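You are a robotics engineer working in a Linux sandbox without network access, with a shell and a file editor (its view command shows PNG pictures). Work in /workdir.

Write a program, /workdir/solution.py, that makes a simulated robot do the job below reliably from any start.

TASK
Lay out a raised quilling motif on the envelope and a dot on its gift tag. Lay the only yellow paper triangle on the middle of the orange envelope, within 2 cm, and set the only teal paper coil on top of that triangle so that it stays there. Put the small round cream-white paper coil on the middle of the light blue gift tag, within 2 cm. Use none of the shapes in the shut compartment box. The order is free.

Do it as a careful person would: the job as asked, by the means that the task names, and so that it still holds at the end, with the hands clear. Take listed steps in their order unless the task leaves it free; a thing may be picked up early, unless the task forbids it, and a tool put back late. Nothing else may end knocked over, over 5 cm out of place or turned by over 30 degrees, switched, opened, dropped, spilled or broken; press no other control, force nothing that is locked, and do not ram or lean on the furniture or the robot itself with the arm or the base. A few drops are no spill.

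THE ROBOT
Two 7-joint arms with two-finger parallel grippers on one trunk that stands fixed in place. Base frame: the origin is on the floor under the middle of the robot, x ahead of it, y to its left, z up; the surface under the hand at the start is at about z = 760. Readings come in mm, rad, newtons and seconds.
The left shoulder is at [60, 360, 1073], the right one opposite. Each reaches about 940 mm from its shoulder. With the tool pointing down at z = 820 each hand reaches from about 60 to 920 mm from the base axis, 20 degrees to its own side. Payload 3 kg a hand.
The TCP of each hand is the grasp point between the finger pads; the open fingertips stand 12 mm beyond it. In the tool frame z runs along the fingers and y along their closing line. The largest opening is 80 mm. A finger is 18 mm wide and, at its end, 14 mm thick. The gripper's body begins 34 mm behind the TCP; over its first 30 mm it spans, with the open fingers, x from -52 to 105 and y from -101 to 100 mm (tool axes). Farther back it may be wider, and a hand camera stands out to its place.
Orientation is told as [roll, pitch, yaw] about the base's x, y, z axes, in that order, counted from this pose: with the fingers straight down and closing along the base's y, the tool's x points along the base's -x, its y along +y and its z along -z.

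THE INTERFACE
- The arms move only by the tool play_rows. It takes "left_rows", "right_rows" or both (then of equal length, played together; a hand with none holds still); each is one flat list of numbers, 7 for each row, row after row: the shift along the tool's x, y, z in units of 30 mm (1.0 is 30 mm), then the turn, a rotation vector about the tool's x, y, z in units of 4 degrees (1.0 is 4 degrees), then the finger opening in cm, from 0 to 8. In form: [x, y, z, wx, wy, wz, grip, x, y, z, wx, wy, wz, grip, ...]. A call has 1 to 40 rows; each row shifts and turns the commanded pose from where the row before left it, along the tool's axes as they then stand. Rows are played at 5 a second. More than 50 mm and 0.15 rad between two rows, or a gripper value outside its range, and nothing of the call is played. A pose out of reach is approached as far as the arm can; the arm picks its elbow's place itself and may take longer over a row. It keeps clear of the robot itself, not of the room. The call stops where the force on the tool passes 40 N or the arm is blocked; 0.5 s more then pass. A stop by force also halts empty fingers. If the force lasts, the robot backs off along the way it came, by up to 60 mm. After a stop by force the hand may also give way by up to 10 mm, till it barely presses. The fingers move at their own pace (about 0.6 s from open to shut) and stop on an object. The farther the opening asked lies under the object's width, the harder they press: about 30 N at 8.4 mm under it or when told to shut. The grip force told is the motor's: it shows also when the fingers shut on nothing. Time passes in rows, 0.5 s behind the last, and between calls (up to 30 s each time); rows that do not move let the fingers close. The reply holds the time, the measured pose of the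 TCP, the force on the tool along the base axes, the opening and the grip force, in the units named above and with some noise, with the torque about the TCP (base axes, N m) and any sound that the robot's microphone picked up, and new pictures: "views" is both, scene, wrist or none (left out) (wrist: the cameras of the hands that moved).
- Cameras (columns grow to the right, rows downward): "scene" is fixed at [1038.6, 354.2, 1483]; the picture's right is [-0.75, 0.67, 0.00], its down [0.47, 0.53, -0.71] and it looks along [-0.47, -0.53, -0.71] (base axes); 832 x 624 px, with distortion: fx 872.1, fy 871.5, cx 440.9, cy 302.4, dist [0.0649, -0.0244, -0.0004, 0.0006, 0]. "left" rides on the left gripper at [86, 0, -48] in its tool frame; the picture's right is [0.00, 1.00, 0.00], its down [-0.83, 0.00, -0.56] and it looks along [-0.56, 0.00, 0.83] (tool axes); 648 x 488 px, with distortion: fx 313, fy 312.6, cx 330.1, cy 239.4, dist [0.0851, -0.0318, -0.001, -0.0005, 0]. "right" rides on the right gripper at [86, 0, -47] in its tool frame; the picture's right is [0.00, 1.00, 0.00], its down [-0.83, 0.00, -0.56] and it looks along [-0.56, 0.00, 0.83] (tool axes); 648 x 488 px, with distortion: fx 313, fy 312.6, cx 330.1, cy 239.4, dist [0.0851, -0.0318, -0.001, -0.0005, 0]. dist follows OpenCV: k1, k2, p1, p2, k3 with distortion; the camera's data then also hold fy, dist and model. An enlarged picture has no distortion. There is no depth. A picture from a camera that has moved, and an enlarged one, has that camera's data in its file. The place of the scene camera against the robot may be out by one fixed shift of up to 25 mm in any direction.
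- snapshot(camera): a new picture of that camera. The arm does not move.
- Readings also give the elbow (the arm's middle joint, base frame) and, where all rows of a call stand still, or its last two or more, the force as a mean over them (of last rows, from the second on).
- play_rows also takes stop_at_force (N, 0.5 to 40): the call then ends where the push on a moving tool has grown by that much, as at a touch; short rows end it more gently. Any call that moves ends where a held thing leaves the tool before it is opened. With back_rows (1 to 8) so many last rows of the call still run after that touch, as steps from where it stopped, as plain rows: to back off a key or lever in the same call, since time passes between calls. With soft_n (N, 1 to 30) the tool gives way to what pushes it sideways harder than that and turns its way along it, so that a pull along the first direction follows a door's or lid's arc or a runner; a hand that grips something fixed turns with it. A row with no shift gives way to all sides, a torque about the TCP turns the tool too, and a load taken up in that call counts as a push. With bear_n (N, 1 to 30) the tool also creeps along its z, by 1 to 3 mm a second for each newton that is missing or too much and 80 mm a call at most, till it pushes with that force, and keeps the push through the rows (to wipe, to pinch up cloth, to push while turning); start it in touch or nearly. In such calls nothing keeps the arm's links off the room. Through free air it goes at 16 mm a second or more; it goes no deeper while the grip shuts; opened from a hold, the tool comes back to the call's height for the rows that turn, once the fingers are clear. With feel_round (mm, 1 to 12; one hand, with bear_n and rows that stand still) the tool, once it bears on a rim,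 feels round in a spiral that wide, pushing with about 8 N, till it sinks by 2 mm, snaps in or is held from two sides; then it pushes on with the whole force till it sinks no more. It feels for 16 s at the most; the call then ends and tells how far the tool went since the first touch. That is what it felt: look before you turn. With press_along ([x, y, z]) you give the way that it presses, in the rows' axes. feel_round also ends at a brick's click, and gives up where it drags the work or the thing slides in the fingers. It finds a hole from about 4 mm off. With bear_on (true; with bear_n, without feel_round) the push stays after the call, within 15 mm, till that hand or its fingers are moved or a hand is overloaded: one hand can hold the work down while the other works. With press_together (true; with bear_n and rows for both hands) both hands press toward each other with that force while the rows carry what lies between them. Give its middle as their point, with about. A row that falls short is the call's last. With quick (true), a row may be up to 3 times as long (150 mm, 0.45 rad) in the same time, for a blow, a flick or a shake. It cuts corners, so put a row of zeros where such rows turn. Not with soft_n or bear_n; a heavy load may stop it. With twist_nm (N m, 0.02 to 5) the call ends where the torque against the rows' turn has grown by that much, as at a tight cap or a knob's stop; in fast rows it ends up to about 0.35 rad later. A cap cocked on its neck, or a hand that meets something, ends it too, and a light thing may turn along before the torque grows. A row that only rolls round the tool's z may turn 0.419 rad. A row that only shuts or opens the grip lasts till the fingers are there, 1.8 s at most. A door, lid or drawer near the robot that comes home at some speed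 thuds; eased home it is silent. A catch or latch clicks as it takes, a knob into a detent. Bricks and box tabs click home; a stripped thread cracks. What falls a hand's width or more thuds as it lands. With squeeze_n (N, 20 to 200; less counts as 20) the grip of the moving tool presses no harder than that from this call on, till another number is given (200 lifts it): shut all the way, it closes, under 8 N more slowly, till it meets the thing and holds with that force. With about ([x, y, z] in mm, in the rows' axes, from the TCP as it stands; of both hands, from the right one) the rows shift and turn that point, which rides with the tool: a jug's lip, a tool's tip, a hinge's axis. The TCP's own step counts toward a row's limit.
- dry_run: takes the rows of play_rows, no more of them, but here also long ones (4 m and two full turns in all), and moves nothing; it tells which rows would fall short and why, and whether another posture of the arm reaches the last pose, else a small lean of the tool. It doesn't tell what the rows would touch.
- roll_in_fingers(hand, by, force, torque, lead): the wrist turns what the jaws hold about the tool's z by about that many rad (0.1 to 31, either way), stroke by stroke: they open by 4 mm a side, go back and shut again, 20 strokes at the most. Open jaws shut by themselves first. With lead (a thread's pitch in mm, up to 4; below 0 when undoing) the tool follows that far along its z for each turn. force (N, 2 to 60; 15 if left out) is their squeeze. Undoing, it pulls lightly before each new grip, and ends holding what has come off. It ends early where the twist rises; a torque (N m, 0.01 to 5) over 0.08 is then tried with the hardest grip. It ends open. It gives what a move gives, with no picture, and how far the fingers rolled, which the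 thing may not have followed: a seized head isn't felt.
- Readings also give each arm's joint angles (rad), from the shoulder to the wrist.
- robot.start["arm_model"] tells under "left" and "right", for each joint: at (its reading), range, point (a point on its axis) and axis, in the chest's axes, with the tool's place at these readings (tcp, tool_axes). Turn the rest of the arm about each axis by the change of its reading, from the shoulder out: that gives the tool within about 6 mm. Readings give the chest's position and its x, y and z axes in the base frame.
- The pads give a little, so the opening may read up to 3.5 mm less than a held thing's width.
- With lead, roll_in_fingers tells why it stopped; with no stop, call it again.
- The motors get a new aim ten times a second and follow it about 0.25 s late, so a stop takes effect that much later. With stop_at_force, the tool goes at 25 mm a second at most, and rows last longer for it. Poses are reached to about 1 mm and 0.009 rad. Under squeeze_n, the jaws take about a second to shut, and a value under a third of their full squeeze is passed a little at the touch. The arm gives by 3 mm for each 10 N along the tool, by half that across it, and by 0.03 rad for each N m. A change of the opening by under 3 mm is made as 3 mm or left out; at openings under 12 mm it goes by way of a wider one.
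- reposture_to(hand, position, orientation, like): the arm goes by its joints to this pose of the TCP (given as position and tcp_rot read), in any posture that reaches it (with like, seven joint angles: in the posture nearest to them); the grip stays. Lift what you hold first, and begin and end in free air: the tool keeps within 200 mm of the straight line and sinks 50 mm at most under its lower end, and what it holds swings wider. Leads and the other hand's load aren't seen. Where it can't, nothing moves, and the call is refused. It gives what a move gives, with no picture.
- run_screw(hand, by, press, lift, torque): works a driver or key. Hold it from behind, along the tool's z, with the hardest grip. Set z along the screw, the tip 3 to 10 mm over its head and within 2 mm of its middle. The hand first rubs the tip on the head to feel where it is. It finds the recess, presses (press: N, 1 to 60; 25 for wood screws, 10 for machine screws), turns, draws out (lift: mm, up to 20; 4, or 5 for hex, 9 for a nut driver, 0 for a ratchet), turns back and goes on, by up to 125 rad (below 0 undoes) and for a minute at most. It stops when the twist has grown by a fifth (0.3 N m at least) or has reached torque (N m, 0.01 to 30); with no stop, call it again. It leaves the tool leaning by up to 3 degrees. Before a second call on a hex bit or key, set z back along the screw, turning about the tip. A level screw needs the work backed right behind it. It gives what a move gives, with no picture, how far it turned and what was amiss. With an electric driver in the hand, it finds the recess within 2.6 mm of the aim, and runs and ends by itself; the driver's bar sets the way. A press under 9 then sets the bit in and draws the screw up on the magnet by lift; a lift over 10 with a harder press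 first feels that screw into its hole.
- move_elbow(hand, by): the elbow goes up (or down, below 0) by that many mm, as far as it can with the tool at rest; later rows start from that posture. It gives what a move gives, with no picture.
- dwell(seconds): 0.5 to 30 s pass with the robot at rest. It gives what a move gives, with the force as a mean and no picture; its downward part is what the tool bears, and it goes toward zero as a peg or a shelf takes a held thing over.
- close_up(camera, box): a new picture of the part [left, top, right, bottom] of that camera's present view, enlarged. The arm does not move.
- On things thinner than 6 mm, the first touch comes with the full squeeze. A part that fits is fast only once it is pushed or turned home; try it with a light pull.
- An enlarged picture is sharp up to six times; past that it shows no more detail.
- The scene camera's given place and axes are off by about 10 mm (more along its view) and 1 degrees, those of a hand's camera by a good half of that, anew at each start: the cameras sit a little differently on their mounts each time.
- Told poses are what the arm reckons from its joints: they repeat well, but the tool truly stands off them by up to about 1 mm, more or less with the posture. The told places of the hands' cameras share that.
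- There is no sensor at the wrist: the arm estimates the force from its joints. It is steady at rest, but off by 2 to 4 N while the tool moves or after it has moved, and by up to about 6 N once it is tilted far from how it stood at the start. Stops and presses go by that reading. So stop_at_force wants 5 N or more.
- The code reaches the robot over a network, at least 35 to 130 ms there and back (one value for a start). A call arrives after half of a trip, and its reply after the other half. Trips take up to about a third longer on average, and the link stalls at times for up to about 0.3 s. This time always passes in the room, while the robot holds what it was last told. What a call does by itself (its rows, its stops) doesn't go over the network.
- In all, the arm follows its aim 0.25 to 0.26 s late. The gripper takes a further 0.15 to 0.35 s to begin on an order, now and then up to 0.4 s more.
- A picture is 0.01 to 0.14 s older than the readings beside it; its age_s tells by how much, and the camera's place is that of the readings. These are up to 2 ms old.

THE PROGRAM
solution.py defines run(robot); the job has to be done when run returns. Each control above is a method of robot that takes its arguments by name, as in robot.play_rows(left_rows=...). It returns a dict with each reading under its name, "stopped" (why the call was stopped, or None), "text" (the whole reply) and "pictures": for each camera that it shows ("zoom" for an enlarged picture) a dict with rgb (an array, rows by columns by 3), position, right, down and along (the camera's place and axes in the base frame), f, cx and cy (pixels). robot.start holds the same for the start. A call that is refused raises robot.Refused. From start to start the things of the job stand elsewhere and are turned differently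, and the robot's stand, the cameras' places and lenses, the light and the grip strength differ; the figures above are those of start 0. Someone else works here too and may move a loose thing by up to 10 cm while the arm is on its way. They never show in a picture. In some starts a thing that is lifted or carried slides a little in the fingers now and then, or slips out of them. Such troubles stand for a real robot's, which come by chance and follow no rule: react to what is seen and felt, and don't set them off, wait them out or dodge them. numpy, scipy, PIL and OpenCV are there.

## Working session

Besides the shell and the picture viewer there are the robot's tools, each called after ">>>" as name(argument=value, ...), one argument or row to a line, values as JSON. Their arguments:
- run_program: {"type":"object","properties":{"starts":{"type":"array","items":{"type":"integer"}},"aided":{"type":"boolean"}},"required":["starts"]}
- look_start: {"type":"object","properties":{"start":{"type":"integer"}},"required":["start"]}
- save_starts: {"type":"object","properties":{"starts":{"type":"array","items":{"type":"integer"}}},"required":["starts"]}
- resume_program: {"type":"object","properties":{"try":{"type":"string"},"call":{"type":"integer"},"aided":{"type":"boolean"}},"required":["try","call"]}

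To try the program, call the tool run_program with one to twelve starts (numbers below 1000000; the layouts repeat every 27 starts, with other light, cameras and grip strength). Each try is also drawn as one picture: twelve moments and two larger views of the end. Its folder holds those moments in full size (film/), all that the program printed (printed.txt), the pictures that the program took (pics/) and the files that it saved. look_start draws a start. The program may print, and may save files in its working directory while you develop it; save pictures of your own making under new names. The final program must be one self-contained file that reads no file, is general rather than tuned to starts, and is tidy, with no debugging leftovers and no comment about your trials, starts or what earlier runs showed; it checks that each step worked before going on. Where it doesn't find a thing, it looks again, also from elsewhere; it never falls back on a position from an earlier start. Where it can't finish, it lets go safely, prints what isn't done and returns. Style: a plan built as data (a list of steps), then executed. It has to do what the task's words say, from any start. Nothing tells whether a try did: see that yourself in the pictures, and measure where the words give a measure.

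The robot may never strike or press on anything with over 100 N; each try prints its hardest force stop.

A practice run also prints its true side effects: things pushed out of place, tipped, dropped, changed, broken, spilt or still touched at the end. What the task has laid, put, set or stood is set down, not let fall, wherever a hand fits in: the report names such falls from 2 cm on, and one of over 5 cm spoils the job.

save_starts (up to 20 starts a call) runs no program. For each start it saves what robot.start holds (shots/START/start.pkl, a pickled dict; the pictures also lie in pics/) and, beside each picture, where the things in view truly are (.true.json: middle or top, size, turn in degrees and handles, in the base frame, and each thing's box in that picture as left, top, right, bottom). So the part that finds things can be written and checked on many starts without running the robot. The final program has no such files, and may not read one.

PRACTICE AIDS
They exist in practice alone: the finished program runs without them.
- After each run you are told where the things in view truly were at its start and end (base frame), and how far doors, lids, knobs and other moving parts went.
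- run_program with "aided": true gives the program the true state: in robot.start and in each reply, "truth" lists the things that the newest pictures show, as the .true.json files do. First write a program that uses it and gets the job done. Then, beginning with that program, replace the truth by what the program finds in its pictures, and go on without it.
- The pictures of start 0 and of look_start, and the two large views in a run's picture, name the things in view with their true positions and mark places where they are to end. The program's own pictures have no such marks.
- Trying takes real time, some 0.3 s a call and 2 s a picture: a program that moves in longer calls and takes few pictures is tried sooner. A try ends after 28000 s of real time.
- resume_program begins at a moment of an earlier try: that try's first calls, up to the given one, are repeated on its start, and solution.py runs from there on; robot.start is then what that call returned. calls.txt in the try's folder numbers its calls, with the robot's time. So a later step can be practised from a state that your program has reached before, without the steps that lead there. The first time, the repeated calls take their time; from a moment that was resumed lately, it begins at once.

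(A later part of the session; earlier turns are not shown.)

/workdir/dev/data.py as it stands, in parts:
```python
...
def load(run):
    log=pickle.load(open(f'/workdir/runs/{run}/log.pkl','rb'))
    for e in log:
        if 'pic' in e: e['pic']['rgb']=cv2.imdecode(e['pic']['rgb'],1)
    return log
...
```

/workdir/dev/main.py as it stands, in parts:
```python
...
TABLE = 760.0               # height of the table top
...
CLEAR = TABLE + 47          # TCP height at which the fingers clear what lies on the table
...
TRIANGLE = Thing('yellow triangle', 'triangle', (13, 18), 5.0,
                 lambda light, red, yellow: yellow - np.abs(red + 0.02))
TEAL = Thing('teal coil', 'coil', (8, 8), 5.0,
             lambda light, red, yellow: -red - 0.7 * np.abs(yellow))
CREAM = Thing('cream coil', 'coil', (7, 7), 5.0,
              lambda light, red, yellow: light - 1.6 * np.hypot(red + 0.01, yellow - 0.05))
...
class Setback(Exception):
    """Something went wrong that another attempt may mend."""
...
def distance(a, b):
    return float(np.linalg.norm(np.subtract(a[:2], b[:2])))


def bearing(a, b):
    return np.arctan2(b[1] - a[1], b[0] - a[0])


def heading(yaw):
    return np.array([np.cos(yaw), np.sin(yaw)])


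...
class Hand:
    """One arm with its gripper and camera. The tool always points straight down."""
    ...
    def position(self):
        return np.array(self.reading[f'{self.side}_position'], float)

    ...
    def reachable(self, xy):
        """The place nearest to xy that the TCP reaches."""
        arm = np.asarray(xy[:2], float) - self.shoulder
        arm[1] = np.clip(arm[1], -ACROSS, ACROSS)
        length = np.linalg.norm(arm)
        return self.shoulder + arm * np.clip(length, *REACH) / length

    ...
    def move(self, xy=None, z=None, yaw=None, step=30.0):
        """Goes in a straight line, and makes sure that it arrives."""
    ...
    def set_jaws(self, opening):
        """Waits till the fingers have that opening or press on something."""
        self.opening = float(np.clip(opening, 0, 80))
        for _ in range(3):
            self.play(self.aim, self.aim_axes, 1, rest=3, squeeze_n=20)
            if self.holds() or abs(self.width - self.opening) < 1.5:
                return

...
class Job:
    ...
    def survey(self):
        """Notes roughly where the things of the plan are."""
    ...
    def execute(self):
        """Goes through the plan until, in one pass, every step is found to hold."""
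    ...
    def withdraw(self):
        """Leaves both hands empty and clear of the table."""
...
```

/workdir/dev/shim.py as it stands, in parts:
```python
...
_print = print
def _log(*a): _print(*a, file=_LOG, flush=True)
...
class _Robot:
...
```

>>> run_program(
  starts=[112,309],
  aided=true,
)

```text
start 112: the program ran to its end; ended at 719 s after 383 calls; force stops 0; side effects: cream coil tipped; picture: runs/059_start112/film.png
truly, at the start (base frame, mm): quilled triangle middle [468.0, 66.0, 762.0], turned -90.0 degrees; gift envelope middle [650.0, 0.0, 760.0], turned -91.0 degrees; quilled coil middle [524.0, 25.0, 762.0], turned -76.0 degrees; quilled coil middle [333.0, -215.0, 762.0], turned -172.0 degrees; gift tag middle [565.0, -302.0, 760.0], turned -93.0 degrees; craft glue tip cap middle [620.0, -300.0, 767.0], turned -90.0 degrees; quilled triangle middle [621.0, 143.0, 762.0], turned -90.0 degrees; orange envelope end middle [651.0, 74.0, 760.0], turned to 0.1 degrees (shut 0.0, open 70.0); gift tag middle [690.0, -400.0, 760.0], turned -82.0 degrees; craft glue nozzle middle [593.0, -22.0, 772.0], turned -20.0 degrees; quilled triangle middle [703.0, 16.0, 762.0], turned -90.0 degrees; quilled triangle middle [724.0, 45.0, 762.0], turned -90.0 degrees; craft glue bottle middle [578.0, -65.0, 772.0], turned -20.0 degrees; green envelope end middle [596.0, -579.0, 760.0], turned to 0.1 degrees (shut 0.0, open 70.0); quilled triangle middle [744.0, 28.0, 762.0], turned -90.0 degrees; orange envelope end middle [649.0, -74.0, 761.0], turned to -0.6 degrees (shut 0.0, open 70.0)
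truly, at the end (base frame, mm): quilled triangle middle [652.0, 0.0, 764.0], turned -25.0 degrees; gift envelope middle [650.0, 1.0, 760.0], turned -91.0 degrees; quilled coil middle [524.0, 25.0, 762.0], turned -76.0 degrees; quilled coil middle [657.0, 10.0, 764.0], turned 90.0 degrees; gift tag middle [565.0, -302.0, 760.0], turned -93.0 degrees; craft tweezers middle [620.0, 394.0, 765.0], turned -78.0 degrees; tweezer leg middle [614.0, 394.0, 765.0], turned to -0.0 degrees (shut 0.0, open 6.0); green envelope end middle [596.0, -579.0, 760.0], turned to 0.1 degrees (shut 0.0, open 70.0); craft glue tip cap middle [620.0, -300.0, 767.0], turned -90.0 degrees; gift tag middle [690.0, -400.0, 760.0], turned -82.0 degrees; gift envelope middle [670.0, -575.0, 760.0], turned 3.0 degrees; green envelope end middle [744.0, -571.0, 761.0], turned to -0.6 degrees (shut 0.0, open 70.0); quilled triangle middle [621.0, 143.0, 762.0], turned -90.0 degrees
truly, parts that move: orange envelope end turns from 0 (shut) to 70 (open) degrees: 0.1 at the start, 0 to 0.2 on the way, 0.2 at the end; green envelope end turns from 0 (shut) to 70 (open) degrees: 0.1 at the start, -0.6 to 0.1 on the way, -0.6 at the end; orange envelope end turns from 0 (shut) to 70 (open) degrees: -0.6 at the start, -1.1 to 0.4 on the way, 0.4 at the end; orange envelope flap turns from 0 (shut) to 178 (open) degrees: -0 at the start, -0 to -0 on the way, -0 at the end; green envelope end turns from 0 (shut) to 70 (open) degrees: 0.1 at the start, 0.1 to 0.1 on the way, 0.1 at the end; tweezer leg turns from 0 (shut) to 6 (open) degrees: -0 at the start, -0 to -0 on the way, -0 at the end; orange envelope end turns from 0 (shut) to 70 (open) degrees: 0.1 at the start, -0.7 to 0.1 on the way, -0.5 at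 the end; green envelope end turns from 0 (shut) to 70 (open) degrees: -0.6 at the start, -0.6 to -0.6 on the way, -0.6 at the end
3 1.0 tip 11.4 0.1/1.8:0,90 1.4/2.6:0,90 3.0/5.1:2,90 4.6/6.1:4,90 5.8/7.7:5,90 8.3/9.8:5,90 9.4/11.0:5,90 => 90
5.5 0.35 tip 11.4 -0.7/5.0:0,90 0.9/5.9:0,90 2.7/5.9:2,90 4.2/6.6:4,90 5.5/7.5:4,87 7.3/7.5:5,90 8.5/8.3:6,90 => 90
5 1.0 tip 11.4 -0.2/4.1:0,90 1.2/5.2:1,90 2.6/6.4:2,90 4.2/8.7:2,90 5.6/9.8:2,90 7.1/11.8:2,90 8.8/13.1:2,90 => 90
4 0.6 tip 11.4 0.1/3.4:0,90 1.3/3.3:1,90 3.1/4.9:3,90 4.6/6.5:4,90 5.5/7.3:5,90 7.2/8.1:7,90 8.9/8.5:7,90 => 90
5 0.6 tip 11.6 -1.9/3.6:0,90 -0.3/5.0:0,90 1.2/6.4:1,98 2.6/7.6:0,90 3.9/7.5:0,90 5.7/9.0:0,90 7.1/10.0:0,90 => 90
4 1.0 tip 11.6 -1.1/2.8:0,90 0.0/4.4:1,90 1.1/5.8:2,94 3.6/7.8:2,90 4.9/9.3:2,90 6.1/10.7:2,90 7.4/12.1:2,90 => 90
3 1.0 tip 11.6 -2.4/1.4:0,90 -0.6/3.4:0,90 0.8/5.2:2,90 1.9/6.1:2,90 3.7/8.6:2,90 5.7/9.4:2,90 7.0/10.7:2,90 => 90
5.5 0.35 tip 11.6 -2.4/5.1:0,90 -0.5/6.1:0,90 0.9/6.2:0,90 2.6/6.4:0,90 3.9/7.3:0,90 5.6/7.1:0,90 7.0/8.9:0,90 => 90
5 1.0 tip 11.7 -1.4/3.6:0,90 0.3/5.3:1,90 1.7/6.6:2,90 2.9/9.0:2,90 4.0/10.1:2,90 6.5/11.2:2,90 7.6/12.6:2,90 => 90
4 0.6 tip 11.7 -2.0/3.2:0,90 0.2/4.2:1,90 1.2/5.0:2,90 2.3/5.9:3,90 4.5/7.5:4,103 5.9/7.5:10,180 7.0/8.8:10,180 => 180
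5 0.6 tip 11.1 -1.4/3.6:0,90 -0.2/5.2:0,90 0.9/6.0:1,95 3.1/7.0:3,116 4.1/8.0:3,119 5.3/9.1:7,180 7.1/10.2:7,180 => 180

start 309: the program ran to its end; ended at 889 s after 453 calls; force stops 0; side effects: cream coil tipped; picture: runs/059_start309/film.png
truly, at the start (base frame, mm): quilled triangle middle [501.0, 205.0, 762.0], turned 119.0 degrees; gift envelope middle [650.0, 50.0, 760.0], turned -91.0 degrees; quilled coil middle [497.0, 288.0, 762.0], turned -30.0 degrees; quilled coil middle [428.0, -88.0, 762.0], turned 129.0 degrees; gift tag middle [605.0, -180.0, 760.0], turned 94.0 degrees; craft glue tip cap middle [620.0, -250.0, 767.0], turned -90.0 degrees; orange envelope flap middle [649.0, -34.0, 760.0], turned to -0.0 degrees (shut 0.0, open 178.0); craft glue bottle middle [578.0, -15.0, 772.0], turned -20.0 degrees; orange envelope end middle [649.0, -24.0, 761.0], turned to -0.6 degrees (shut 0.0, open 70.0); quilled triangle middle [621.0, 193.0, 762.0], turned -90.0 degrees; gift tag middle [690.0, -350.0, 760.0], turned -82.0 degrees; craft glue nozzle middle [593.0, 28.0, 772.0], turned -20.0 degrees; quilled triangle middle [750.0, 0.0, 763.0], turned -90.0 degrees; orange envelope end middle [651.0, 124.0, 760.0], turned to 0.1 degrees (shut 0.0, open 70.0); quilled triangle middle [743.0, 26.0, 762.0], turned -90.0 degrees; quilled triangle middle [703.0, 66.0, 762.0], turned -90.0 degrees
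truly, at the end (base frame, mm): quilled triangle middle [651.0, 50.0, 764.0], turned 157.0 degrees; gift envelope middle [651.0, 50.0, 760.0], turned -91.0 degrees; quilled coil middle [497.0, 288.0, 762.0], turned -30.0 degrees; quilled coil middle [610.0, 111.0, 765.0], turned 90.0 degrees; gift tag middle [605.0, -180.0, 760.0], turned 94.0 degrees; green envelope end middle [596.0, -529.0, 760.0], turned to 0.1 degrees (shut 0.0, open 70.0); gift envelope middle [670.0, -525.0, 760.0], turned 3.0 degrees; craft glue tip cap middle [620.0, -250.0, 767.0], turned -90.0 degrees; gift tag middle [690.0, -350.0, 760.0], turned -82.0 degrees; green envelope end middle [744.0, -521.0, 761.0], turned to -0.6 degrees (shut 0.0, open 70.0); compartment box lid middle [768.0, 495.0, 783.0], turned to -0.0 degrees (shut 0.0, open 115.0); quilled triangle middle [621.0, 193.0, 762.0], turned -90.0 degrees; compartment box middle [772.0, 495.0, 772.0], turned -90.0 degrees
truly, parts that move: orange envelope flap turns from 0 (shut) to 178 (open) degrees: -0 at the start, -0 to -0 on the way, -0 at the end; orange envelope end turns from 0 (shut) to 70 (open) degrees: -0.6 at the start, -0.6 to -0.6 on the way, -0.6 at the end; orange envelope end turns from 0 (shut) to 70 (open) degrees: 0.1 at the start, 0 to 0.1 on the way, 0.1 at the end; green envelope end turns from 0 (shut) to 70 (open) degrees: 0.1 at the start, 0.1 to 0.1 on the way, 0.1 at the end; orange envelope end turns from 0 (shut) to 70 (open) degrees: 0.1 at the start, -0.6 to 0.1 on the way, 0.1 at the end; tweezer leg turns from 0 (shut) to 6 (open) degrees: -0 at the start, -0 to -0 on the way, -0 at the end; green envelope end turns from 0 (shut) to 70 (open) degrees: 0.1 at the start, 0.1 to 0.1 on the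 way, 0.1 at the end; green envelope end turns from 0 (shut) to 70 (open) degrees: -0.6 at the start, -0.6 to -0.6 on the way, -0.6 at the end
4 1.0 tip 12.2 -0.6/3.2:0,90 0.9/4.3:1,90 1.7/6.6:2,90 3.6/7.3:3,90 5.7/8.6:4,90 7.1/10.6:4,90 8.0/12.2:4,90 => 90
3 1.0 tip 12.2 -0.3/0.9:0,90 1.5/3.4:3,90 2.9/5.6:3,90 4.3/6.2:4,90 5.7/7.3:5,80 6.9/9.3:3,90 8.8/10.7:3,90 => 90
5.5 0.35 tip 12.2 -0.4/5.0:0,90 0.7/5.8:1,90 2.2/5.7:2,90 4.3/6.7:6,90 5.5/7.7:6,90 7.0/7.6:6,90 8.3/7.7:6,90 => 90
5 1.0 tip 12.2 -0.5/3.9:0,90 0.3/5.5:0,90 3.1/6.7:2,84 3.6/8.3:1,90 5.3/10.4:1,90 6.8/11.0:1,90 8.3/13.3:1,90 => 90
setback the cream coil is nowhere to be seen
setback the left hand does not reach [731.  20. 835.]
setback the cream coil is nowhere to be seen
setback the left hand does not reach [731.  19. 835.]
```

```bash
cd /workdir; f=runs/059_start309/log.txt; n=$(grep -n "^tip_back" $f | head -1 | cut -d: -f1); tail -n +$((n-6)) $f | grep -v "^measure \[" | cut -c1-150 | sed -n 1,40p; grep -c -E "close_up|snapshot" <(head -n $n $f); ls runs/059_start309/pics | tail -3; cat dev/sheet2.py
```

```text
    #172 left [645.9  99.9 781.5] yaw 0.00 w 0.0 25.1 F [-0.1 -0.2  0.7]  t 329.3
      * cream [636.0, 99.0, 765.0] -> [637.0, 99.0, 765.0] yaw 90.0 tilt 90
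    #173 left [644.2  99.4 783.6] yaw 0.00 w 0.0 25.0 F [ 0.6  0.8 -0.5]  t 330.8
    #174 left [642.7  99.3 784.2] yaw 0.00 w 0.0 25.2 F [ 0.3 -0.3  0.4]  t 332.2
    #175 left [641.2  99.3 786.5] yaw 0.00 w 0.0 24.9 F [ 1.1 -0.2  0.8]  t 333.6
    #176 left [641.2  99.3 807.3] yaw 0.00 w 0.0 24.5 F [1.1 0.8 0. ]  t 335.3
tip_back [ left cream coil S([662.1  41.3],761.0)] => None
    #177 left [671.3  98.6 834.9] yaw 0.00 w 0.0 25.2 F [ 0.1 -1.6 -0.9]  t 336.7
    #178 close_up left
examine [view cream coil [637.  99.] 30] => None
    #179 left [654.9 162.6 834.7] yaw 1.30 w 0.0 25.5 F [0.2 0.2 0.2]  t 340.9
    #180 close_up left
measure_tipped [view cream coil [637.  99.]] => S([636.8  99.5],761.0)
locate [ cream coil [651.4  49.1]] => [left S([636.8  99.5],761.0)]
    #181 left [ 623.5  126.  1001.1] yaw -1.10 w 0.0 25.3 F [ 0.7  0.2 -0.1]  t 346.9
    #182 snapshot left
    #183 left [ 623.4  125.9 1001. ] yaw -1.10 w 18.0 0.0 F [ 0.7  0.2 -0.2]  t 348.9
    #184 left [628.6  99.9 811. ] yaw -0.00 w 18.0 0.0 F [ 1.4 -0.7 -0.1]  t 352.1
    #185 left [629.3  99.7 781.3] yaw -0.00 w 18.0 0.1 F [-0.3  1.2  0.1]  t 354.4
    #186 left [629.  100.1 773.1] yaw -0.00 w 18.0 0.1 F [0.7 0.8 1.7] stopped in row 21 (left hand): F changed by as much as  t 359.3
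    #187 left [629.   99.9 774.1] yaw -0.00 w 18.0 0.0 F [ 0.4 -0.3  0.7]  t 360.5
    #188 left [629.7  99.1 774.2] yaw -0.00 w 6.0 39.4 F [ 0.6 -0.4 -0.2]  t 362.5
route [629.4  99.4] [([616.0, 106.0], True), ([602.0, 112.0], True)]
    #189 left [629.9  99.3 783.7] yaw -0.00 w 6.0 39.6 F [ 1.   0.6 -0.3]  t 364.0
      * cream [637.0, 99.0, 765.0] -> [637.0, 99.0, 775.0] yaw 90.0 tilt 90
    #190 left [616.2 105.1 782.9] yaw -0.00 w 6.0 39.5 F [ 1.3 -1.   0.4]  t 365.4
      * cream [637.0, 99.0, 775.0] -> [623.0, 105.0, 774.0] yaw 90.0 tilt 90
    #191 left [602.4 112.  783.1] yaw -0.00 w 6.0 39.7 F [ 1.5 -0.3 -0.5]  t 366.9
      * cream [623.0, 105.0, 774.0] -> [610.0, 111.0, 774.0] yaw 90.0 tilt 90
    #192 left [602.3 112.1 779.8] yaw -0.00 w 6.0 39.4 F [ 0.4 -0.8  0. ]  t 368.1
      * cream [610.0, 111.0, 774.0] -> [610.0, 111.0, 771.0] yaw 90.0 tilt 90
    #193 left [602.6 111.6 773.4] yaw -0.00 w 6.0 39.3 F [-0.5 -0.1  3.5] stopped in row 15 (left hand): F changed by as much as  t 371.8
      * cream [610.0, 111.0, 771.0] -> [610.0, 111.0, 765.0] yaw 90.0 tilt 90
    #194 left [602.4 111.8 774.5] yaw -0.00 w 6.0 38.8 F [-0.2 -0.4  1.4]  t 373.0
    #195 left [602.4 111.8 774.5] yaw -0.00 w 18.0 0.1 F [-0.3 -0.3  1.4]  t 374.9
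    #196 left [602.4 111.8 806.6] yaw -0.00 w 18.0 0.1 F [1.1 0.  1. ]  t 376.9
    #197 left [626.5 176.  834.6] yaw 1.30 w 18.0 0.0 F [ 0.7 -1.  -0.6]  t 380.8
    #198 close_up left
measure_tipped [view cream coil [609.4 111.9]] => None
tip_back [ left cream coil S([636.8  99.5],761.0)] => None
39
500_left.png
502_left.json
502_left.png
import sys,glob
from PIL import Image, ImageDraw
items=[a.split(':') for a in sys.argv[1:]]
o=Image.new('RGB',(4*380,((len(items)+3)//4)*286))
for i,(d,n) in enumerate(items):
    f=glob.glob(f'/workdir/runs/{d}/pics/{int(n):03d}_*.png')[0]
    m=Image.open(f).convert('RGB').resize((380,286)); ImageDraw.Draw(m).text((4,4),d+' '+f.split('/')[-1],fill='red'); o.paste(m,((i%4)*380,(i//4)*286))
o.save('/tmp/a.png')
```

```bash
cd /workdir; ls runs/059_start309/pics/*.png | sed -n 37,46p | xargs -n1 basename | tr '\n' ' '; python3 dev/sheet2.py $(ls runs/059_start309/pics/*.png | sed -n '39,46p' | xargs -n1 basename | cut -c1-3 | sed 's/^/059_start309:/')
```

```text
126_zoom.png 130_left.png 151_zoom.png 167_zoom.png 183_zoom.png 198_zoom.png 213_zoom.png 216_zoom.png 218_left.png 236_zoom.png 
```

View /tmp/a.png

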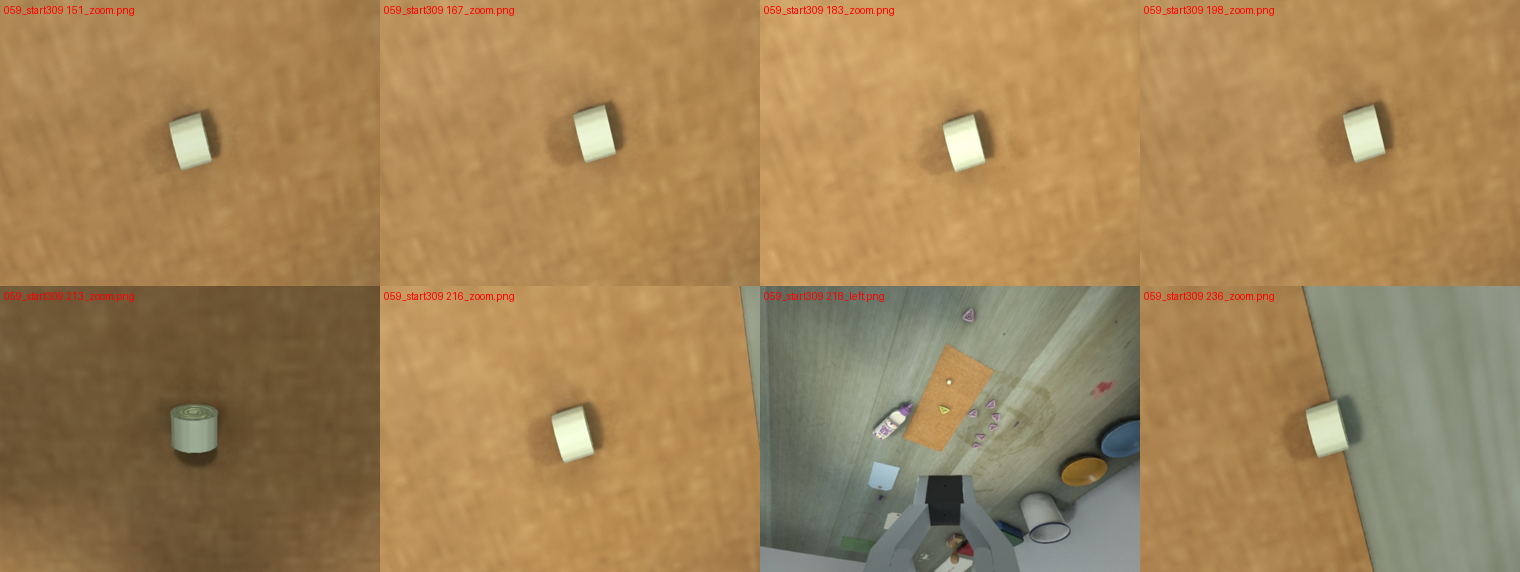

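```bash
cd /workdir; cat > dev/e17.py <<'E'

# ---- stress: ordinary slips on the way, recovered by the job itself
def _truth(i): return _T['T'][i]
def run(robot):
    global print
    r = _Robot(robot)
    rng = np.random.default_rng(int(robot.start['left_position'][0] * 10) + 5)
    job = Job(r); job.survey()
    notes = []
    print = lambda s: (notes.append(s.split(': ')[-1].replace('the ', '')[:40]), _log('PRINT', s))
    left = {CREAM: 3, TRIANGLE: 1, TEAL: 2}; idx = {CREAM: 3, TRIANGLE: 0, TEAL: 2}
    plain = Hand.carry
    def carry(hand, xy):
        piece = hand.load.piece
        if left[piece] <= 0: return plain(hand, xy)
        left[piece] -= 1
        start = hand.aim[:2].copy(); share = rng.uniform(0.15, 0.6) if left[piece] else rng.uniform(0.6, 0.97)
        mid = start + share * (hand.reachable(xy) - start)
        plain(hand, mid)
        if rng.random() < 0.4: hand.move(z=CLEAR, step=6)
        z = hand.position[2] - hand.load.hang - TABLE
        hand.load = None; hand.set_jaws(20)
        d = min(distance(mid, xy), rng.uniform(0, 70))
        hand.move(hand.reachable(mid + d * heading(bearing(mid, xy))), CLEAR)
        t = _truth(idx[piece]); notes.append(f"DROP {piece.name[:4]} h{z:.0f} tilt {t['tilt']} off {distance(t['centre'], mid):.0f} lag {d:.0f}")
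        raise Setback('slip')
    Hand.carry = carry
    job.execute(); job.withdraw()
    _print([n for n in notes if n != 'slip.'][:16], list(job.undone.values()), 'calls', r.n, [(_truth(i)['tilt']) for i in (0, 2, 3)])
E
cat dev/main.py dev/shim.py dev/e17.py > solution.py
```

```text
(no output)
```

>>> run_program(
  starts=[114,115,116,117,118,119],
  aided=true,
)

```text
start 114: the program ran to its end; ended at 462 s after 290 calls; force stops 0; side effects: none; picture: runs/060_start114/film.png
truly, at the start (base frame, mm): quilled triangle middle [554.0, 99.0, 762.0], turned 148.0 degrees; gift envelope middle [700.0, -50.0, 760.0], turned -91.0 degrees; quilled coil middle [583.0, 192.0, 762.0], turned 88.0 degrees; quilled coil middle [468.0, -193.0, 762.0], turned -111.0 degrees; gift tag middle [624.0, -239.0, 760.0], turned 42.0 degrees; craft glue tip cap middle [670.0, -350.0, 767.0], turned -90.0 degrees; quilled triangle middle [671.0, 93.0, 762.0], turned -90.0 degrees; tweezer leg middle [664.0, 344.0, 765.0], turned to -0.0 degrees (shut 0.0, open 6.0); craft tweezers middle [670.0, 344.0, 765.0], turned -78.0 degrees; gift tag middle [740.0, -450.0, 760.0], turned -82.0 degrees; craft glue bottle middle [628.0, -115.0, 772.0], turned -20.0 degrees; orange envelope end middle [701.0, 24.0, 760.0], turned to 0.1 degrees (shut 0.0, open 70.0); orange envelope flap middle [699.0, -134.0, 760.0], turned to -0.0 degrees (shut 0.0, open 178.0); orange envelope end middle [699.0, -124.0, 761.0], turned to -0.6 degrees (shut 0.0, open 70.0); craft glue nozzle middle [643.0, -72.0, 772.0], turned -20.0 degrees; green envelope end middle [646.0, -629.0, 760.0], turned to 0.1 degrees (shut 0.0, open 70.0)
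truly, at the end (base frame, mm): quilled triangle middle [698.0, -49.0, 764.0], turned 159.0 degrees; gift envelope middle [700.0, -50.0, 760.0], turned -91.0 degrees; quilled coil middle [699.0, -50.0, 769.0], turned 88.0 degrees; quilled coil middle [570.0, -298.0, 763.0], turned -114.0 degrees; gift tag middle [570.0, -298.0, 760.0], turned 42.0 degrees; craft tweezers middle [670.0, 344.0, 765.0], turned -78.0 degrees; tweezer leg middle [664.0, 344.0, 765.0], turned to -0.0 degrees (shut 0.0, open 6.0); craft glue tip cap middle [670.0, -350.0, 767.0], turned -90.0 degrees; green envelope end middle [646.0, -629.0, 760.0], turned to 0.1 degrees (shut 0.0, open 70.0); gift tag middle [740.0, -450.0, 760.0], turned -82.0 degrees; gift envelope middle [720.0, -625.0, 760.0], turned 3.0 degrees; compartment box lid middle [818.0, 395.0, 783.0], turned to -0.0 degrees (shut 0.0, open 115.0); craft glue bottle middle [628.0, -115.0, 772.0], turned -20.0 degrees; compartment box middle [822.0, 395.0, 772.0], turned -90.0 degrees
truly, parts that move: tweezer leg turns from 0 (shut) to 6 (open) degrees: -0 at the start, -0 to -0 on the way, -0 at the end; orange envelope end turns from 0 (shut) to 70 (open) degrees: 0.1 at the start, 0 to 0.1 on the way, 0.1 at the end; orange envelope flap turns from 0 (shut) to 178 (open) degrees: -0 at the start, -0 to -0 on the way, -0 at the end; orange envelope end turns from 0 (shut) to 70 (open) degrees: -0.6 at the start, -1.1 to -0.5 on the way, -0.6 at the end; green envelope end turns from 0 (shut) to 70 (open) degrees: 0.1 at the start, 0.1 to 0.1 on the way, 0.1 at the end; orange envelope end turns from 0 (shut) to 70 (open) degrees: 0.1 at the start, -0.6 to 0.1 on the way, -0.6 at the end; orange envelope end turns from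 0 (shut) to 70 (open) degrees: -1.1 at the start, -1.1 to -0.6 on the way, -0.6 at the end; orange envelope end turns from 0 (shut) to 70 (open) degrees: 0.1 at the start, 0.1 to 0.1 on the way, 0.1 at the end
['DROP crea h10 tilt 0 off 1 lag 7', 'DROP crea h10 tilt 0 off 0 lag 38', 'DROP crea h33 tilt 0 off 5 lag 12', 'DROP yell h33 tilt 0 off 3 lag 13', 'DROP teal h9 tilt 0 off 2 lag 27', 'DROP teal h10 tilt 0 off 2 lag 11'] [] calls 290 [0, 0, 0]

start 115: the program ran to its end; ended at 490 s after 295 calls; force stops 0; side effects: none; picture: runs/060_start115/film.png
truly, at the start (base frame, mm): quilled triangle middle [643.0, 175.0, 762.0], turned -169.0 degrees; gift envelope middle [750.0, 0.0, 760.0], turned -91.0 degrees; quilled coil middle [673.0, 201.0, 762.0], turned -8.0 degrees; quilled coil middle [389.0, -226.0, 762.0], turned 155.0 degrees; gift tag middle [704.0, -160.0, 760.0], turned 178.0 degrees; quilled triangle middle [721.0, 143.0, 762.0], turned -90.0 degrees; orange envelope end middle [751.0, 74.0, 760.0], turned to 0.1 degrees (shut 0.0, open 70.0); craft glue tip cap middle [720.0, -300.0, 767.0], turned -90.0 degrees; tweezer leg middle [714.0, 394.0, 765.0], turned to -0.0 degrees (shut 0.0, open 6.0); craft glue bottle middle [678.0, -65.0, 772.0], turned -20.0 degrees; craft tweezers middle [720.0, 394.0, 765.0], turned -78.0 degrees; craft glue nozzle middle [693.0, -22.0, 772.0], turned -20.0 degrees; quilled triangle middle [823.0, 46.0, 762.0], turned -90.0 degrees; quilled triangle middle [823.0, 367.0, 766.0], turned -90.0 degrees; quilled triangle middle [803.0, 16.0, 762.0], turned -90.0 degrees; quilled triangle middle [848.0, 365.0, 766.0], turned -90.0 degrees
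truly, at the end (base frame, mm): quilled triangle middle [749.0, -1.0, 764.0], turned 157.0 degrees; gift envelope middle [751.0, 0.0, 760.0], turned -91.0 degrees; quilled coil middle [750.0, -2.0, 769.0], turned 8.0 degrees; quilled coil middle [704.0, -161.0, 763.0], turned 157.0 degrees; gift tag middle [704.0, -160.0, 760.0], turned 178.0 degrees; tweezer leg middle [714.0, 394.0, 765.0], turned to -0.0 degrees (shut 0.0, open 6.0); craft tweezers middle [720.0, 394.0, 765.0], turned -78.0 degrees; green envelope end middle [696.0, -579.0, 760.0], turned to 0.1 degrees (shut 0.0, open 70.0); craft glue tip cap middle [720.0, -300.0, 767.0], turned -90.0 degrees; gift envelope middle [770.0, -575.0, 760.0], turned 3.0 degrees; gift tag middle [790.0, -400.0, 760.0], turned -82.0 degrees; quilled triangle middle [825.0, 394.0, 766.0], turned -90.0 degrees; quilled triangle middle [823.0, 367.0, 766.0], turned -90.0 degrees
truly, parts that move: orange envelope end turns from 0 (shut) to 70 (open) degrees: 0.1 at the start, -0.6 to 0.1 on the way, 0.1 at the end; tweezer leg turns from 0 (shut) to 6 (open) degrees: -0 at the start, -0 to -0 on the way, -0 at the end; green envelope end turns from 0 (shut) to 70 (open) degrees: 0.1 at the start, 0.1 to 0.1 on the way, 0.1 at the end; orange envelope end turns from 0 (shut) to 70 (open) degrees: -0.6 at the start, -0.7 to -0.6 on the way, -0.7 at the end; orange envelope end turns from 0 (shut) to 70 (open) degrees: 0.1 at the start, 0 to 0.1 on the way, 0.1 at the end; orange envelope flap turns from 0 (shut) to 178 (open) degrees: -0 at the start, -0 to -0 on the way, -0 at the end; orange envelope end turns from 0 (shut) to 70 (open) degrees: -1.1 at the start, -1.1 to -0.5 on the way, -0.6 at the end
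['DROP crea h34 tilt 0 off 0 lag 4', 'DROP crea h10 tilt 0 off 0 lag 2', 'DROP crea h11 tilt 0 off 1 lag 1', 'DROP yell h9 tilt 0 off 3 lag 4', 'DROP teal h34 tilt 0 off 1 lag 16', 'DROP teal h10 tilt 0 off 6 lag 9'] [] calls 295 [0, 0, 0]

start 116: the program ran to its end; ended at 584 s after 344 calls; force stops 0; side effects: none; picture: runs/060_start116/film.png
truly, at the start (base frame, mm): quilled triangle middle [591.0, 129.0, 762.0], turned -44.0 degrees; gift envelope middle [700.0, 0.0, 760.0], turned -91.0 degrees; quilled coil middle [561.0, 276.0, 762.0], turned 33.0 degrees; quilled coil middle [394.0, -180.0, 762.0], turned -64.0 degrees; gift tag middle [800.0, -210.0, 760.0], turned -153.0 degrees; quilled triangle middle [671.0, 143.0, 762.0], turned -90.0 degrees; tweezer leg middle [664.0, 394.0, 765.0], turned to -0.0 degrees (shut 0.0, open 6.0); craft tweezers middle [670.0, 394.0, 765.0], turned -78.0 degrees; craft glue bottle middle [628.0, -65.0, 772.0], turned -20.0 degrees; quilled triangle middle [774.0, 367.0, 766.0], turned -90.0 degrees; quilled triangle middle [775.0, 394.0, 766.0], turned -90.0 degrees; craft glue tip cap middle [670.0, -300.0, 767.0], turned -90.0 degrees; quilled triangle middle [798.0, 365.0, 766.0], turned -90.0 degrees; orange envelope end middle [701.0, 74.0, 760.0], turned to 0.1 degrees (shut 0.0, open 70.0); craft glue nozzle middle [643.0, -22.0, 772.0], turned -20.0 degrees; quilled triangle middle [775.0, 431.0, 766.0], turned -90.0 degrees
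truly, at the end (base frame, mm): quilled triangle middle [701.0, -2.0, 764.0], turned -23.0 degrees; gift envelope middle [700.0, 0.0, 760.0], turned -91.0 degrees; quilled coil middle [699.0, -1.0, 769.0], turned 32.0 degrees; quilled coil middle [800.0, -210.0, 763.0], turned -5.0 degrees; gift tag middle [800.0, -210.0, 760.0], turned -153.0 degrees; green envelope end middle [646.0, -579.0, 760.0], turned to 0.1 degrees (shut 0.0, open 70.0); craft glue tip cap middle [670.0, -300.0, 767.0], turned -90.0 degrees; gift tag middle [740.0, -400.0, 760.0], turned -82.0 degrees; gift envelope middle [720.0, -575.0, 760.0], turned 3.0 degrees; green envelope end middle [794.0, -571.0, 761.0], turned to -0.6 degrees (shut 0.0, open 70.0); quilled triangle middle [671.0, 143.0, 762.0], turned -90.0 degrees
truly, parts that move: tweezer leg turns from 0 (shut) to 6 (open) degrees: -0 at the start, -0 to -0 on the way, -0 at the end; orange envelope end turns from 0 (shut) to 70 (open) degrees: 0.1 at the start, -0.6 to 0.1 on the way, -0.6 at the end; green envelope end turns from 0 (shut) to 70 (open) degrees: 0.1 at the start, 0.1 to 0.1 on the way, 0.1 at the end; green envelope end turns from 0 (shut) to 70 (open) degrees: -0.6 at the start, -0.6 to -0.6 on the way, -0.6 at the end; green envelope end turns from 0 (shut) to 70 (open) degrees: 0.1 at the start, 0.1 to 0.1 on the way, 0.1 at the end; orange envelope flap turns from 0 (shut) to 178 (open) degrees: -0 at the start, -0 to -0 on the way, -0 at the end; orange envelope end turns from 0 (shut) to 70 (open) degrees: -0.6 at the start, -1.1 to -0.5 on the way, -0.6 at the end; orange envelope end turns from 0 (shut) to 70 (open) degrees: 0.1 at the start, 0 to 0.1 on the way, 0 at the end
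['DROP crea h10 tilt 0 off 2 lag 55', 'cream coil is no longer where it was.', 'DROP crea h10 tilt 0 off 1 lag 33', 'DROP crea h10 tilt 0 off 1 lag 36', 'DROP yell h34 tilt 0 off 3 lag 43', 'DROP teal h34 tilt 0 off 1 lag 26', 'DROP teal h10 tilt 0 off 1 lag 10'] [] calls 344 [0, 0, 0]

start 117: the program ran to its end; ended at 570 s after 339 calls; force stops 0; side effects: none; picture: runs/060_start117/film.png
truly, at the start (base frame, mm): quilled triangle middle [458.0, 144.0, 762.0], turned 78.0 degrees; gift envelope middle [700.0, 50.0, 760.0], turned -91.0 degrees; quilled coil middle [552.0, 67.0, 762.0], turned 148.0 degrees; quilled coil middle [520.0, -50.0, 762.0], turned -90.0 degrees; gift tag middle [693.0, -140.0, 760.0], turned -164.0 degrees; quilled triangle middle [671.0, 193.0, 762.0], turned -90.0 degrees; tweezer leg middle [664.0, 444.0, 765.0], turned to -0.0 degrees (shut 0.0, open 6.0); craft tweezers middle [670.0, 444.0, 765.0], turned -78.0 degrees; craft glue tip cap middle [670.0, -250.0, 767.0], turned -90.0 degrees; orange envelope end middle [701.0, 124.0, 760.0], turned to 0.1 degrees (shut 0.0, open 70.0); quilled triangle middle [774.0, 417.0, 766.0], turned -90.0 degrees; quilled triangle middle [775.0, 444.0, 766.0], turned -90.0 degrees; quilled triangle middle [798.0, 415.0, 766.0], turned -90.0 degrees; quilled triangle middle [775.0, 481.0, 766.0], turned -90.0 degrees; craft glue nozzle middle [643.0, 28.0, 772.0], turned -20.0 degrees; quilled triangle middle [774.0, 95.0, 762.0], turned -90.0 degrees
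truly, at the end (base frame, mm): quilled triangle middle [697.0, 49.0, 764.0], turned 157.0 degrees; gift envelope middle [700.0, 50.0, 760.0], turned -91.0 degrees; quilled coil middle [700.0, 48.0, 769.0], turned 148.0 degrees; quilled coil middle [692.0, -141.0, 763.0], turned -22.0 degrees; gift tag middle [693.0, -140.0, 760.0], turned -164.0 degrees; tweezer leg middle [664.0, 444.0, 765.0], turned to -0.0 degrees (shut 0.0, open 6.0); green envelope end middle [646.0, -529.0, 760.0], turned to 0.1 degrees (shut 0.0, open 70.0); craft tweezers middle [670.0, 444.0, 765.0], turned -78.0 degrees; gift envelope middle [720.0, -525.0, 760.0], turned 3.0 degrees; craft glue tip cap middle [670.0, -250.0, 767.0], turned -90.0 degrees; gift tag middle [740.0, -350.0, 760.0], turned -82.0 degrees; quilled triangle middle [671.0, 193.0, 762.0], turned -90.0 degrees; green envelope end middle [794.0, -521.0, 761.0], turned to -0.6 degrees (shut 0.0, open 70.0); compartment box middle [822.0, 495.0, 772.0], turned -90.0 degrees
truly, parts that move: tweezer leg turns from 0 (shut) to 6 (open) degrees: -0 at the start, -0 to -0 on the way, -0 at the end; orange envelope end turns from 0 (shut) to 70 (open) degrees: 0.1 at the start, -0.6 to 0.1 on the way, -0.6 at the end; green envelope end turns from 0 (shut) to 70 (open) degrees: 0.1 at the start, 0.1 to 0.1 on the way, 0.1 at the end; green envelope end turns from 0 (shut) to 70 (open) degrees: 0.1 at the start, 0.1 to 0.1 on the way, 0.1 at the end; green envelope end turns from 0 (shut) to 70 (open) degrees: -0.6 at the start, -0.6 to -0.6 on the way, -0.6 at the end; orange envelope end turns from 0 (shut) to 70 (open) degrees: 0.1 at the start, 0 to 0.1 on the way, 0.1 at the end; orange envelope end turns from 0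 (shut) to 70 (open) degrees: -0.6 at the start, -0.6 to -0.6 on the way, -0.6 at the end; orange envelope flap turns from 0 (shut) to 178 (open) degrees: -0 at the start, -0 to -0 on the way, -0 at the end
['DROP crea h10 tilt 0 off 1 lag 20', 'cream coil is no longer where it was.', 'DROP crea h10 tilt 0 off 2 lag 61', 'DROP crea h34 tilt 0 off 1 lag 13', 'DROP yell h10 tilt 0 off 3 lag 11', 'yellow triangle slipped out of fingers.', 'DROP teal h10 tilt 0 off 0 lag 36', 'DROP teal h34 tilt 0 off 1 lag 2'] [] calls 339 [0, 0, 0]

start 118: the program ran to its end; ended at 512 s after 311 calls; force stops 0; side effects: none; picture: runs/060_start118/film.png
truly, at the start (base frame, mm): quilled triangle middle [420.0, 168.0, 762.0], turned -41.0 degrees; gift envelope middle [700.0, 50.0, 760.0], turned -91.0 degrees; quilled coil middle [542.0, 49.0, 762.0], turned 170.0 degrees; quilled coil middle [480.0, -75.0, 762.0], turned 96.0 degrees; gift tag middle [688.0, -179.0, 760.0], turned -82.0 degrees; quilled triangle middle [671.0, 193.0, 762.0], turned -90.0 degrees; craft glue tip cap middle [670.0, -250.0, 767.0], turned -90.0 degrees; orange envelope end middle [701.0, 124.0, 760.0], turned to 0.1 degrees (shut 0.0, open 70.0); craft glue nozzle middle [643.0, 28.0, 772.0], turned -20.0 degrees; gift tag middle [740.0, -350.0, 760.0], turned -82.0 degrees; craft glue bottle middle [628.0, -15.0, 772.0], turned -20.0 degrees; tweezer leg middle [664.0, 444.0, 765.0], turned to -0.0 degrees (shut 0.0, open 6.0); craft tweezers middle [670.0, 444.0, 765.0], turned -78.0 degrees; quilled triangle middle [753.0, 66.0, 762.0], turned -90.0 degrees; quilled triangle middle [774.0, 95.0, 762.0], turned -90.0 degrees; green envelope end middle [646.0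, -529.0, 760.0], turned to 0.1 degrees (shut 0.0, open 70.0)
truly, at the end (base frame, mm): quilled triangle middle [701.0, 47.0, 764.0], turned -24.0 degrees; gift envelope middle [700.0, 50.0, 760.0], turned -91.0 degrees; quilled coil middle [698.0, 48.0, 769.0], turned 169.0 degrees; quilled coil middle [770.0, -232.0, 763.0], turned 90.0 degrees; gift tag middle [771.0, -231.0, 760.0], turned -75.0 degrees; tweezer leg middle [664.0, 444.0, 765.0], turned to -0.0 degrees (shut 0.0, open 6.0); green envelope end middle [646.0, -529.0, 760.0], turned to 0.1 degrees (shut 0.0, open 70.0); craft tweezers middle [670.0, 444.0, 765.0], turned -78.0 degrees; gift envelope middle [720.0, -525.0, 760.0], turned 3.0 degrees; craft glue tip cap middle [670.0, -250.0, 767.0], turned -90.0 degrees; gift tag middle [740.0, -350.0, 760.0], turned -82.0 degrees; quilled triangle middle [775.0, 444.0, 766.0], turned -90.0 degrees; quilled triangle middle [775.0, 481.0, 766.0], turned -90.0 degrees; quilled triangle middle [774.0, 417.0, 766.0], turned -90.0 degrees; quilled triangle middle [778.0, 508.0, 766.0], turned -90.0 degrees; quilled triangle middle [671.0, 193.0, 762.0], turned -90.0 degrees
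truly, parts that move: orange envelope end turns from 0 (shut) to 70 (open) degrees: 0.1 at the start, -0.6 to 0.1 on the way, -0.6 at the end; tweezer leg turns from 0 (shut) to 6 (open) degrees: -0 at the start, -0 to -0 on the way, -0 at the end; green envelope end turns from 0 (shut) to 70 (open) degrees: 0.1 at the start, -0.6 to 0.1 on the way, 0.1 at the end; green envelope end turns from 0 (shut) to 70 (open) degrees: 0.1 at the start, 0.1 to 0.1 on the way, 0.1 at the end; green envelope end turns from 0 (shut) to 70 (open) degrees: -0.6 at the start, -0.6 to -0.6 on the way, -0.6 at the end; orange envelope end turns from 0 (shut) to 70 (open) degrees: 0.1 at the start, 0 to 0.1 on the way, 0.1 at the end; orange envelope end turns from 0 (shut) to 70 (open) degrees: -0.6 at the start, -1.1 to -0.5 on the way, -0.6 at the end; orange envelope flap turns from 0 (shut) to 178 (open) degrees: -0 at the start, -0 to -0 on the way, -0 at the end
['DROP crea h10 tilt 0 off 1 lag 38', 'DROP crea h33 tilt 0 off 1 lag 54', 'DROP crea h10 tilt 0 off 1 lag 13', 'yellow triangle slipped out of fingers.', 'DROP teal h34 tilt 0 off 0 lag 44', 'DROP teal h34 tilt 0 off 0 lag 26'] [] calls 311 [0, 0, 0]

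start 119: the program ran to its end; ended at 475 s after 291 calls; force stops 0; side effects: none; picture: runs/060_start119/film.png
truly, at the start (base frame, mm): quilled triangle middle [619.0, 194.0, 762.0], turned 41.0 degrees; gift envelope middle [700.0, 50.0, 760.0], turned -91.0 degrees; quilled coil middle [562.0, 57.0, 762.0], turned 123.0 degrees; quilled coil middle [520.0, -50.0, 762.0], turned -90.0 degrees; gift tag middle [754.0, -252.0, 760.0], turned -35.0 degrees; quilled triangle middle [671.0, 193.0, 762.0], turned -90.0 degrees; craft glue tip cap middle [670.0, -250.0, 767.0], turned -90.0 degrees; craft glue bottle middle [628.0, -15.0, 772.0], turned -20.0 degrees; orange envelope end middle [701.0, 124.0, 760.0], turned to 0.1 degrees (shut 0.0, open 70.0); craft glue nozzle middle [643.0, 28.0, 772.0], turned -20.0 degrees; orange envelope flap middle [699.0, -34.0, 760.0], turned to -0.0 degrees (shut 0.0, open 178.0); orange envelope end middle [699.0, -24.0, 761.0], turned to -0.6 degrees (shut 0.0, open 70.0); quilled triangle middle [774.0, 95.0, 762.0], turned -90.0 degrees; quilled triangle middle [753.0, 66.0, 762.0], turned -90.0 degrees; tweezer leg middle [664.0, 444.0, 765.0], turned to -0.0 degrees (shut 0.0, open 6.0); craft tweezers middle [670.0, 444.0, 765.0], turned -78.0 degrees
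truly, at the end (base frame, mm): quilled triangle middle [703.0, 49.0, 764.0], turned -23.0 degrees; gift envelope middle [700.0, 50.0, 760.0], turned -91.0 degrees; quilled coil middle [701.0, 49.0, 769.0], turned 151.0 degrees; quilled coil middle [754.0, -253.0, 763.0], turned -86.0 degrees; gift tag middle [754.0, -252.0, 760.0], turned -35.0 degrees; tweezer leg middle [664.0, 444.0, 765.0], turned to -0.0 degrees (shut 0.0, open 6.0); green envelope end middle [646.0, -529.0, 760.0], turned to 0.1 degrees (shut 0.0, open 70.0); craft tweezers middle [670.0, 444.0, 765.0], turned -78.0 degrees; gift envelope middle [720.0, -525.0, 760.0], turned 3.0 degrees; craft glue tip cap middle [670.0, -250.0, 767.0], turned -90.0 degrees; felt pen middle [676.0, 662.0, 765.0], turned -16.0 degrees; gift tag middle [740.0, -350.0, 760.0], turned -82.0 degrees; quilled triangle middle [775.0, 444.0, 766.0], turned -90.0 degrees; quilled triangle middle [778.0, 508.0, 766.0], turned -90.0 degrees; quilled triangle middle [671.0, 193.0, 762.0], turned -90.0 degrees; pen cap middle [728.0, 647.0, 765.0], turned -16.0 degrees
truly, parts that move: orange envelope end turns from 0 (shut) to 70 (open) degrees: 0.1 at the start, 0 to 0.1 on the way, 0.1 at the end; orange envelope flap turns from 0 (shut) to 178 (open) degrees: -0 at the start, -0 to -0 on the way, -0 at the end; orange envelope end turns from 0 (shut) to 70 (open) degrees: -0.6 at the start, -0.8 to -0.6 on the way, -0.6 at the end; tweezer leg turns from 0 (shut) to 6 (open) degrees: -0 at the start, -0 to -0 on the way, -0 at the end; green envelope end turns from 0 (shut) to 70 (open) degrees: 0.1 at the start, -0.6 to 0.1 on the way, 0.1 at the end; orange envelope end turns from 0 (shut) to 70 (open) degrees: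 0.1 at the start, -0.6 to 0.1 on the way, -0.6 at the end; green envelope end turns from 0 (shut) to 70 (open) degrees: 0.1 at the start, 0.1 to 0.1 on the way, 0.1 at the end; green envelope end turns from 0 (shut) to 70 (open) degrees: -0.6 at the start, -0.6 to -0.6 on the way, -0.6 at the end
['DROP crea h10 tilt 0 off 2 lag 27', 'DROP crea h10 tilt 0 off 1 lag 17', 'DROP crea h10 tilt 0 off 1 lag 7', 'DROP yell h10 tilt 0 off 4 lag 51', 'DROP teal h33 tilt 0 off 2 lag 14', 'DROP teal h10 tilt 0 off 1 lag 10'] [] calls 291 [0, 0, 0]
```

```bash
cd /workdir; for s in 116 117; do grep -B14 "no longer where" runs/060_start$s/log.txt | grep -E "\* cream|^measure \[view cream|^locate" | cut -c1-130 | head -4; done; awk 'length > 110 {print FILENAME": "FNR": "length}' dev/main.py; python3 -m pyflakes dev/main.py 2>&1 | head; grep -n -i -E "trial|start [0-9]|debug|run [0-9]|open\(" dev/main.py; wc -l dev/main.py; cp dev/main.py solution.py; cp dev/main.py dev/good_060.py
```

```text
measure [view cream coil [ 592.2 -192.7] 10 765.00] => None
locate [ cream coil [ 800.3 -208.5]] => [right S([ 592.2 -192.7],760.0)]
locate [ light blue tag [ 592.2 -192.7]] => [right S([ 800.  -208.3],760.0)]
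measure [view cream coil [ 592.2 -192.7] 24 760.00] => None
locate [ light blue tag [566.5 -75.2]] => [right S([ 693.2 -141. ],760.0)]
      * cream [566.0, -75.0, 762.0] -> [557.0, -126.0, 762.0] yaw -87.0 tilt 0
measure [view cream coil [566.5 -75.2] 24 760.00] => None
python3.13: No module named pyflakes
1048 dev/main.py
```

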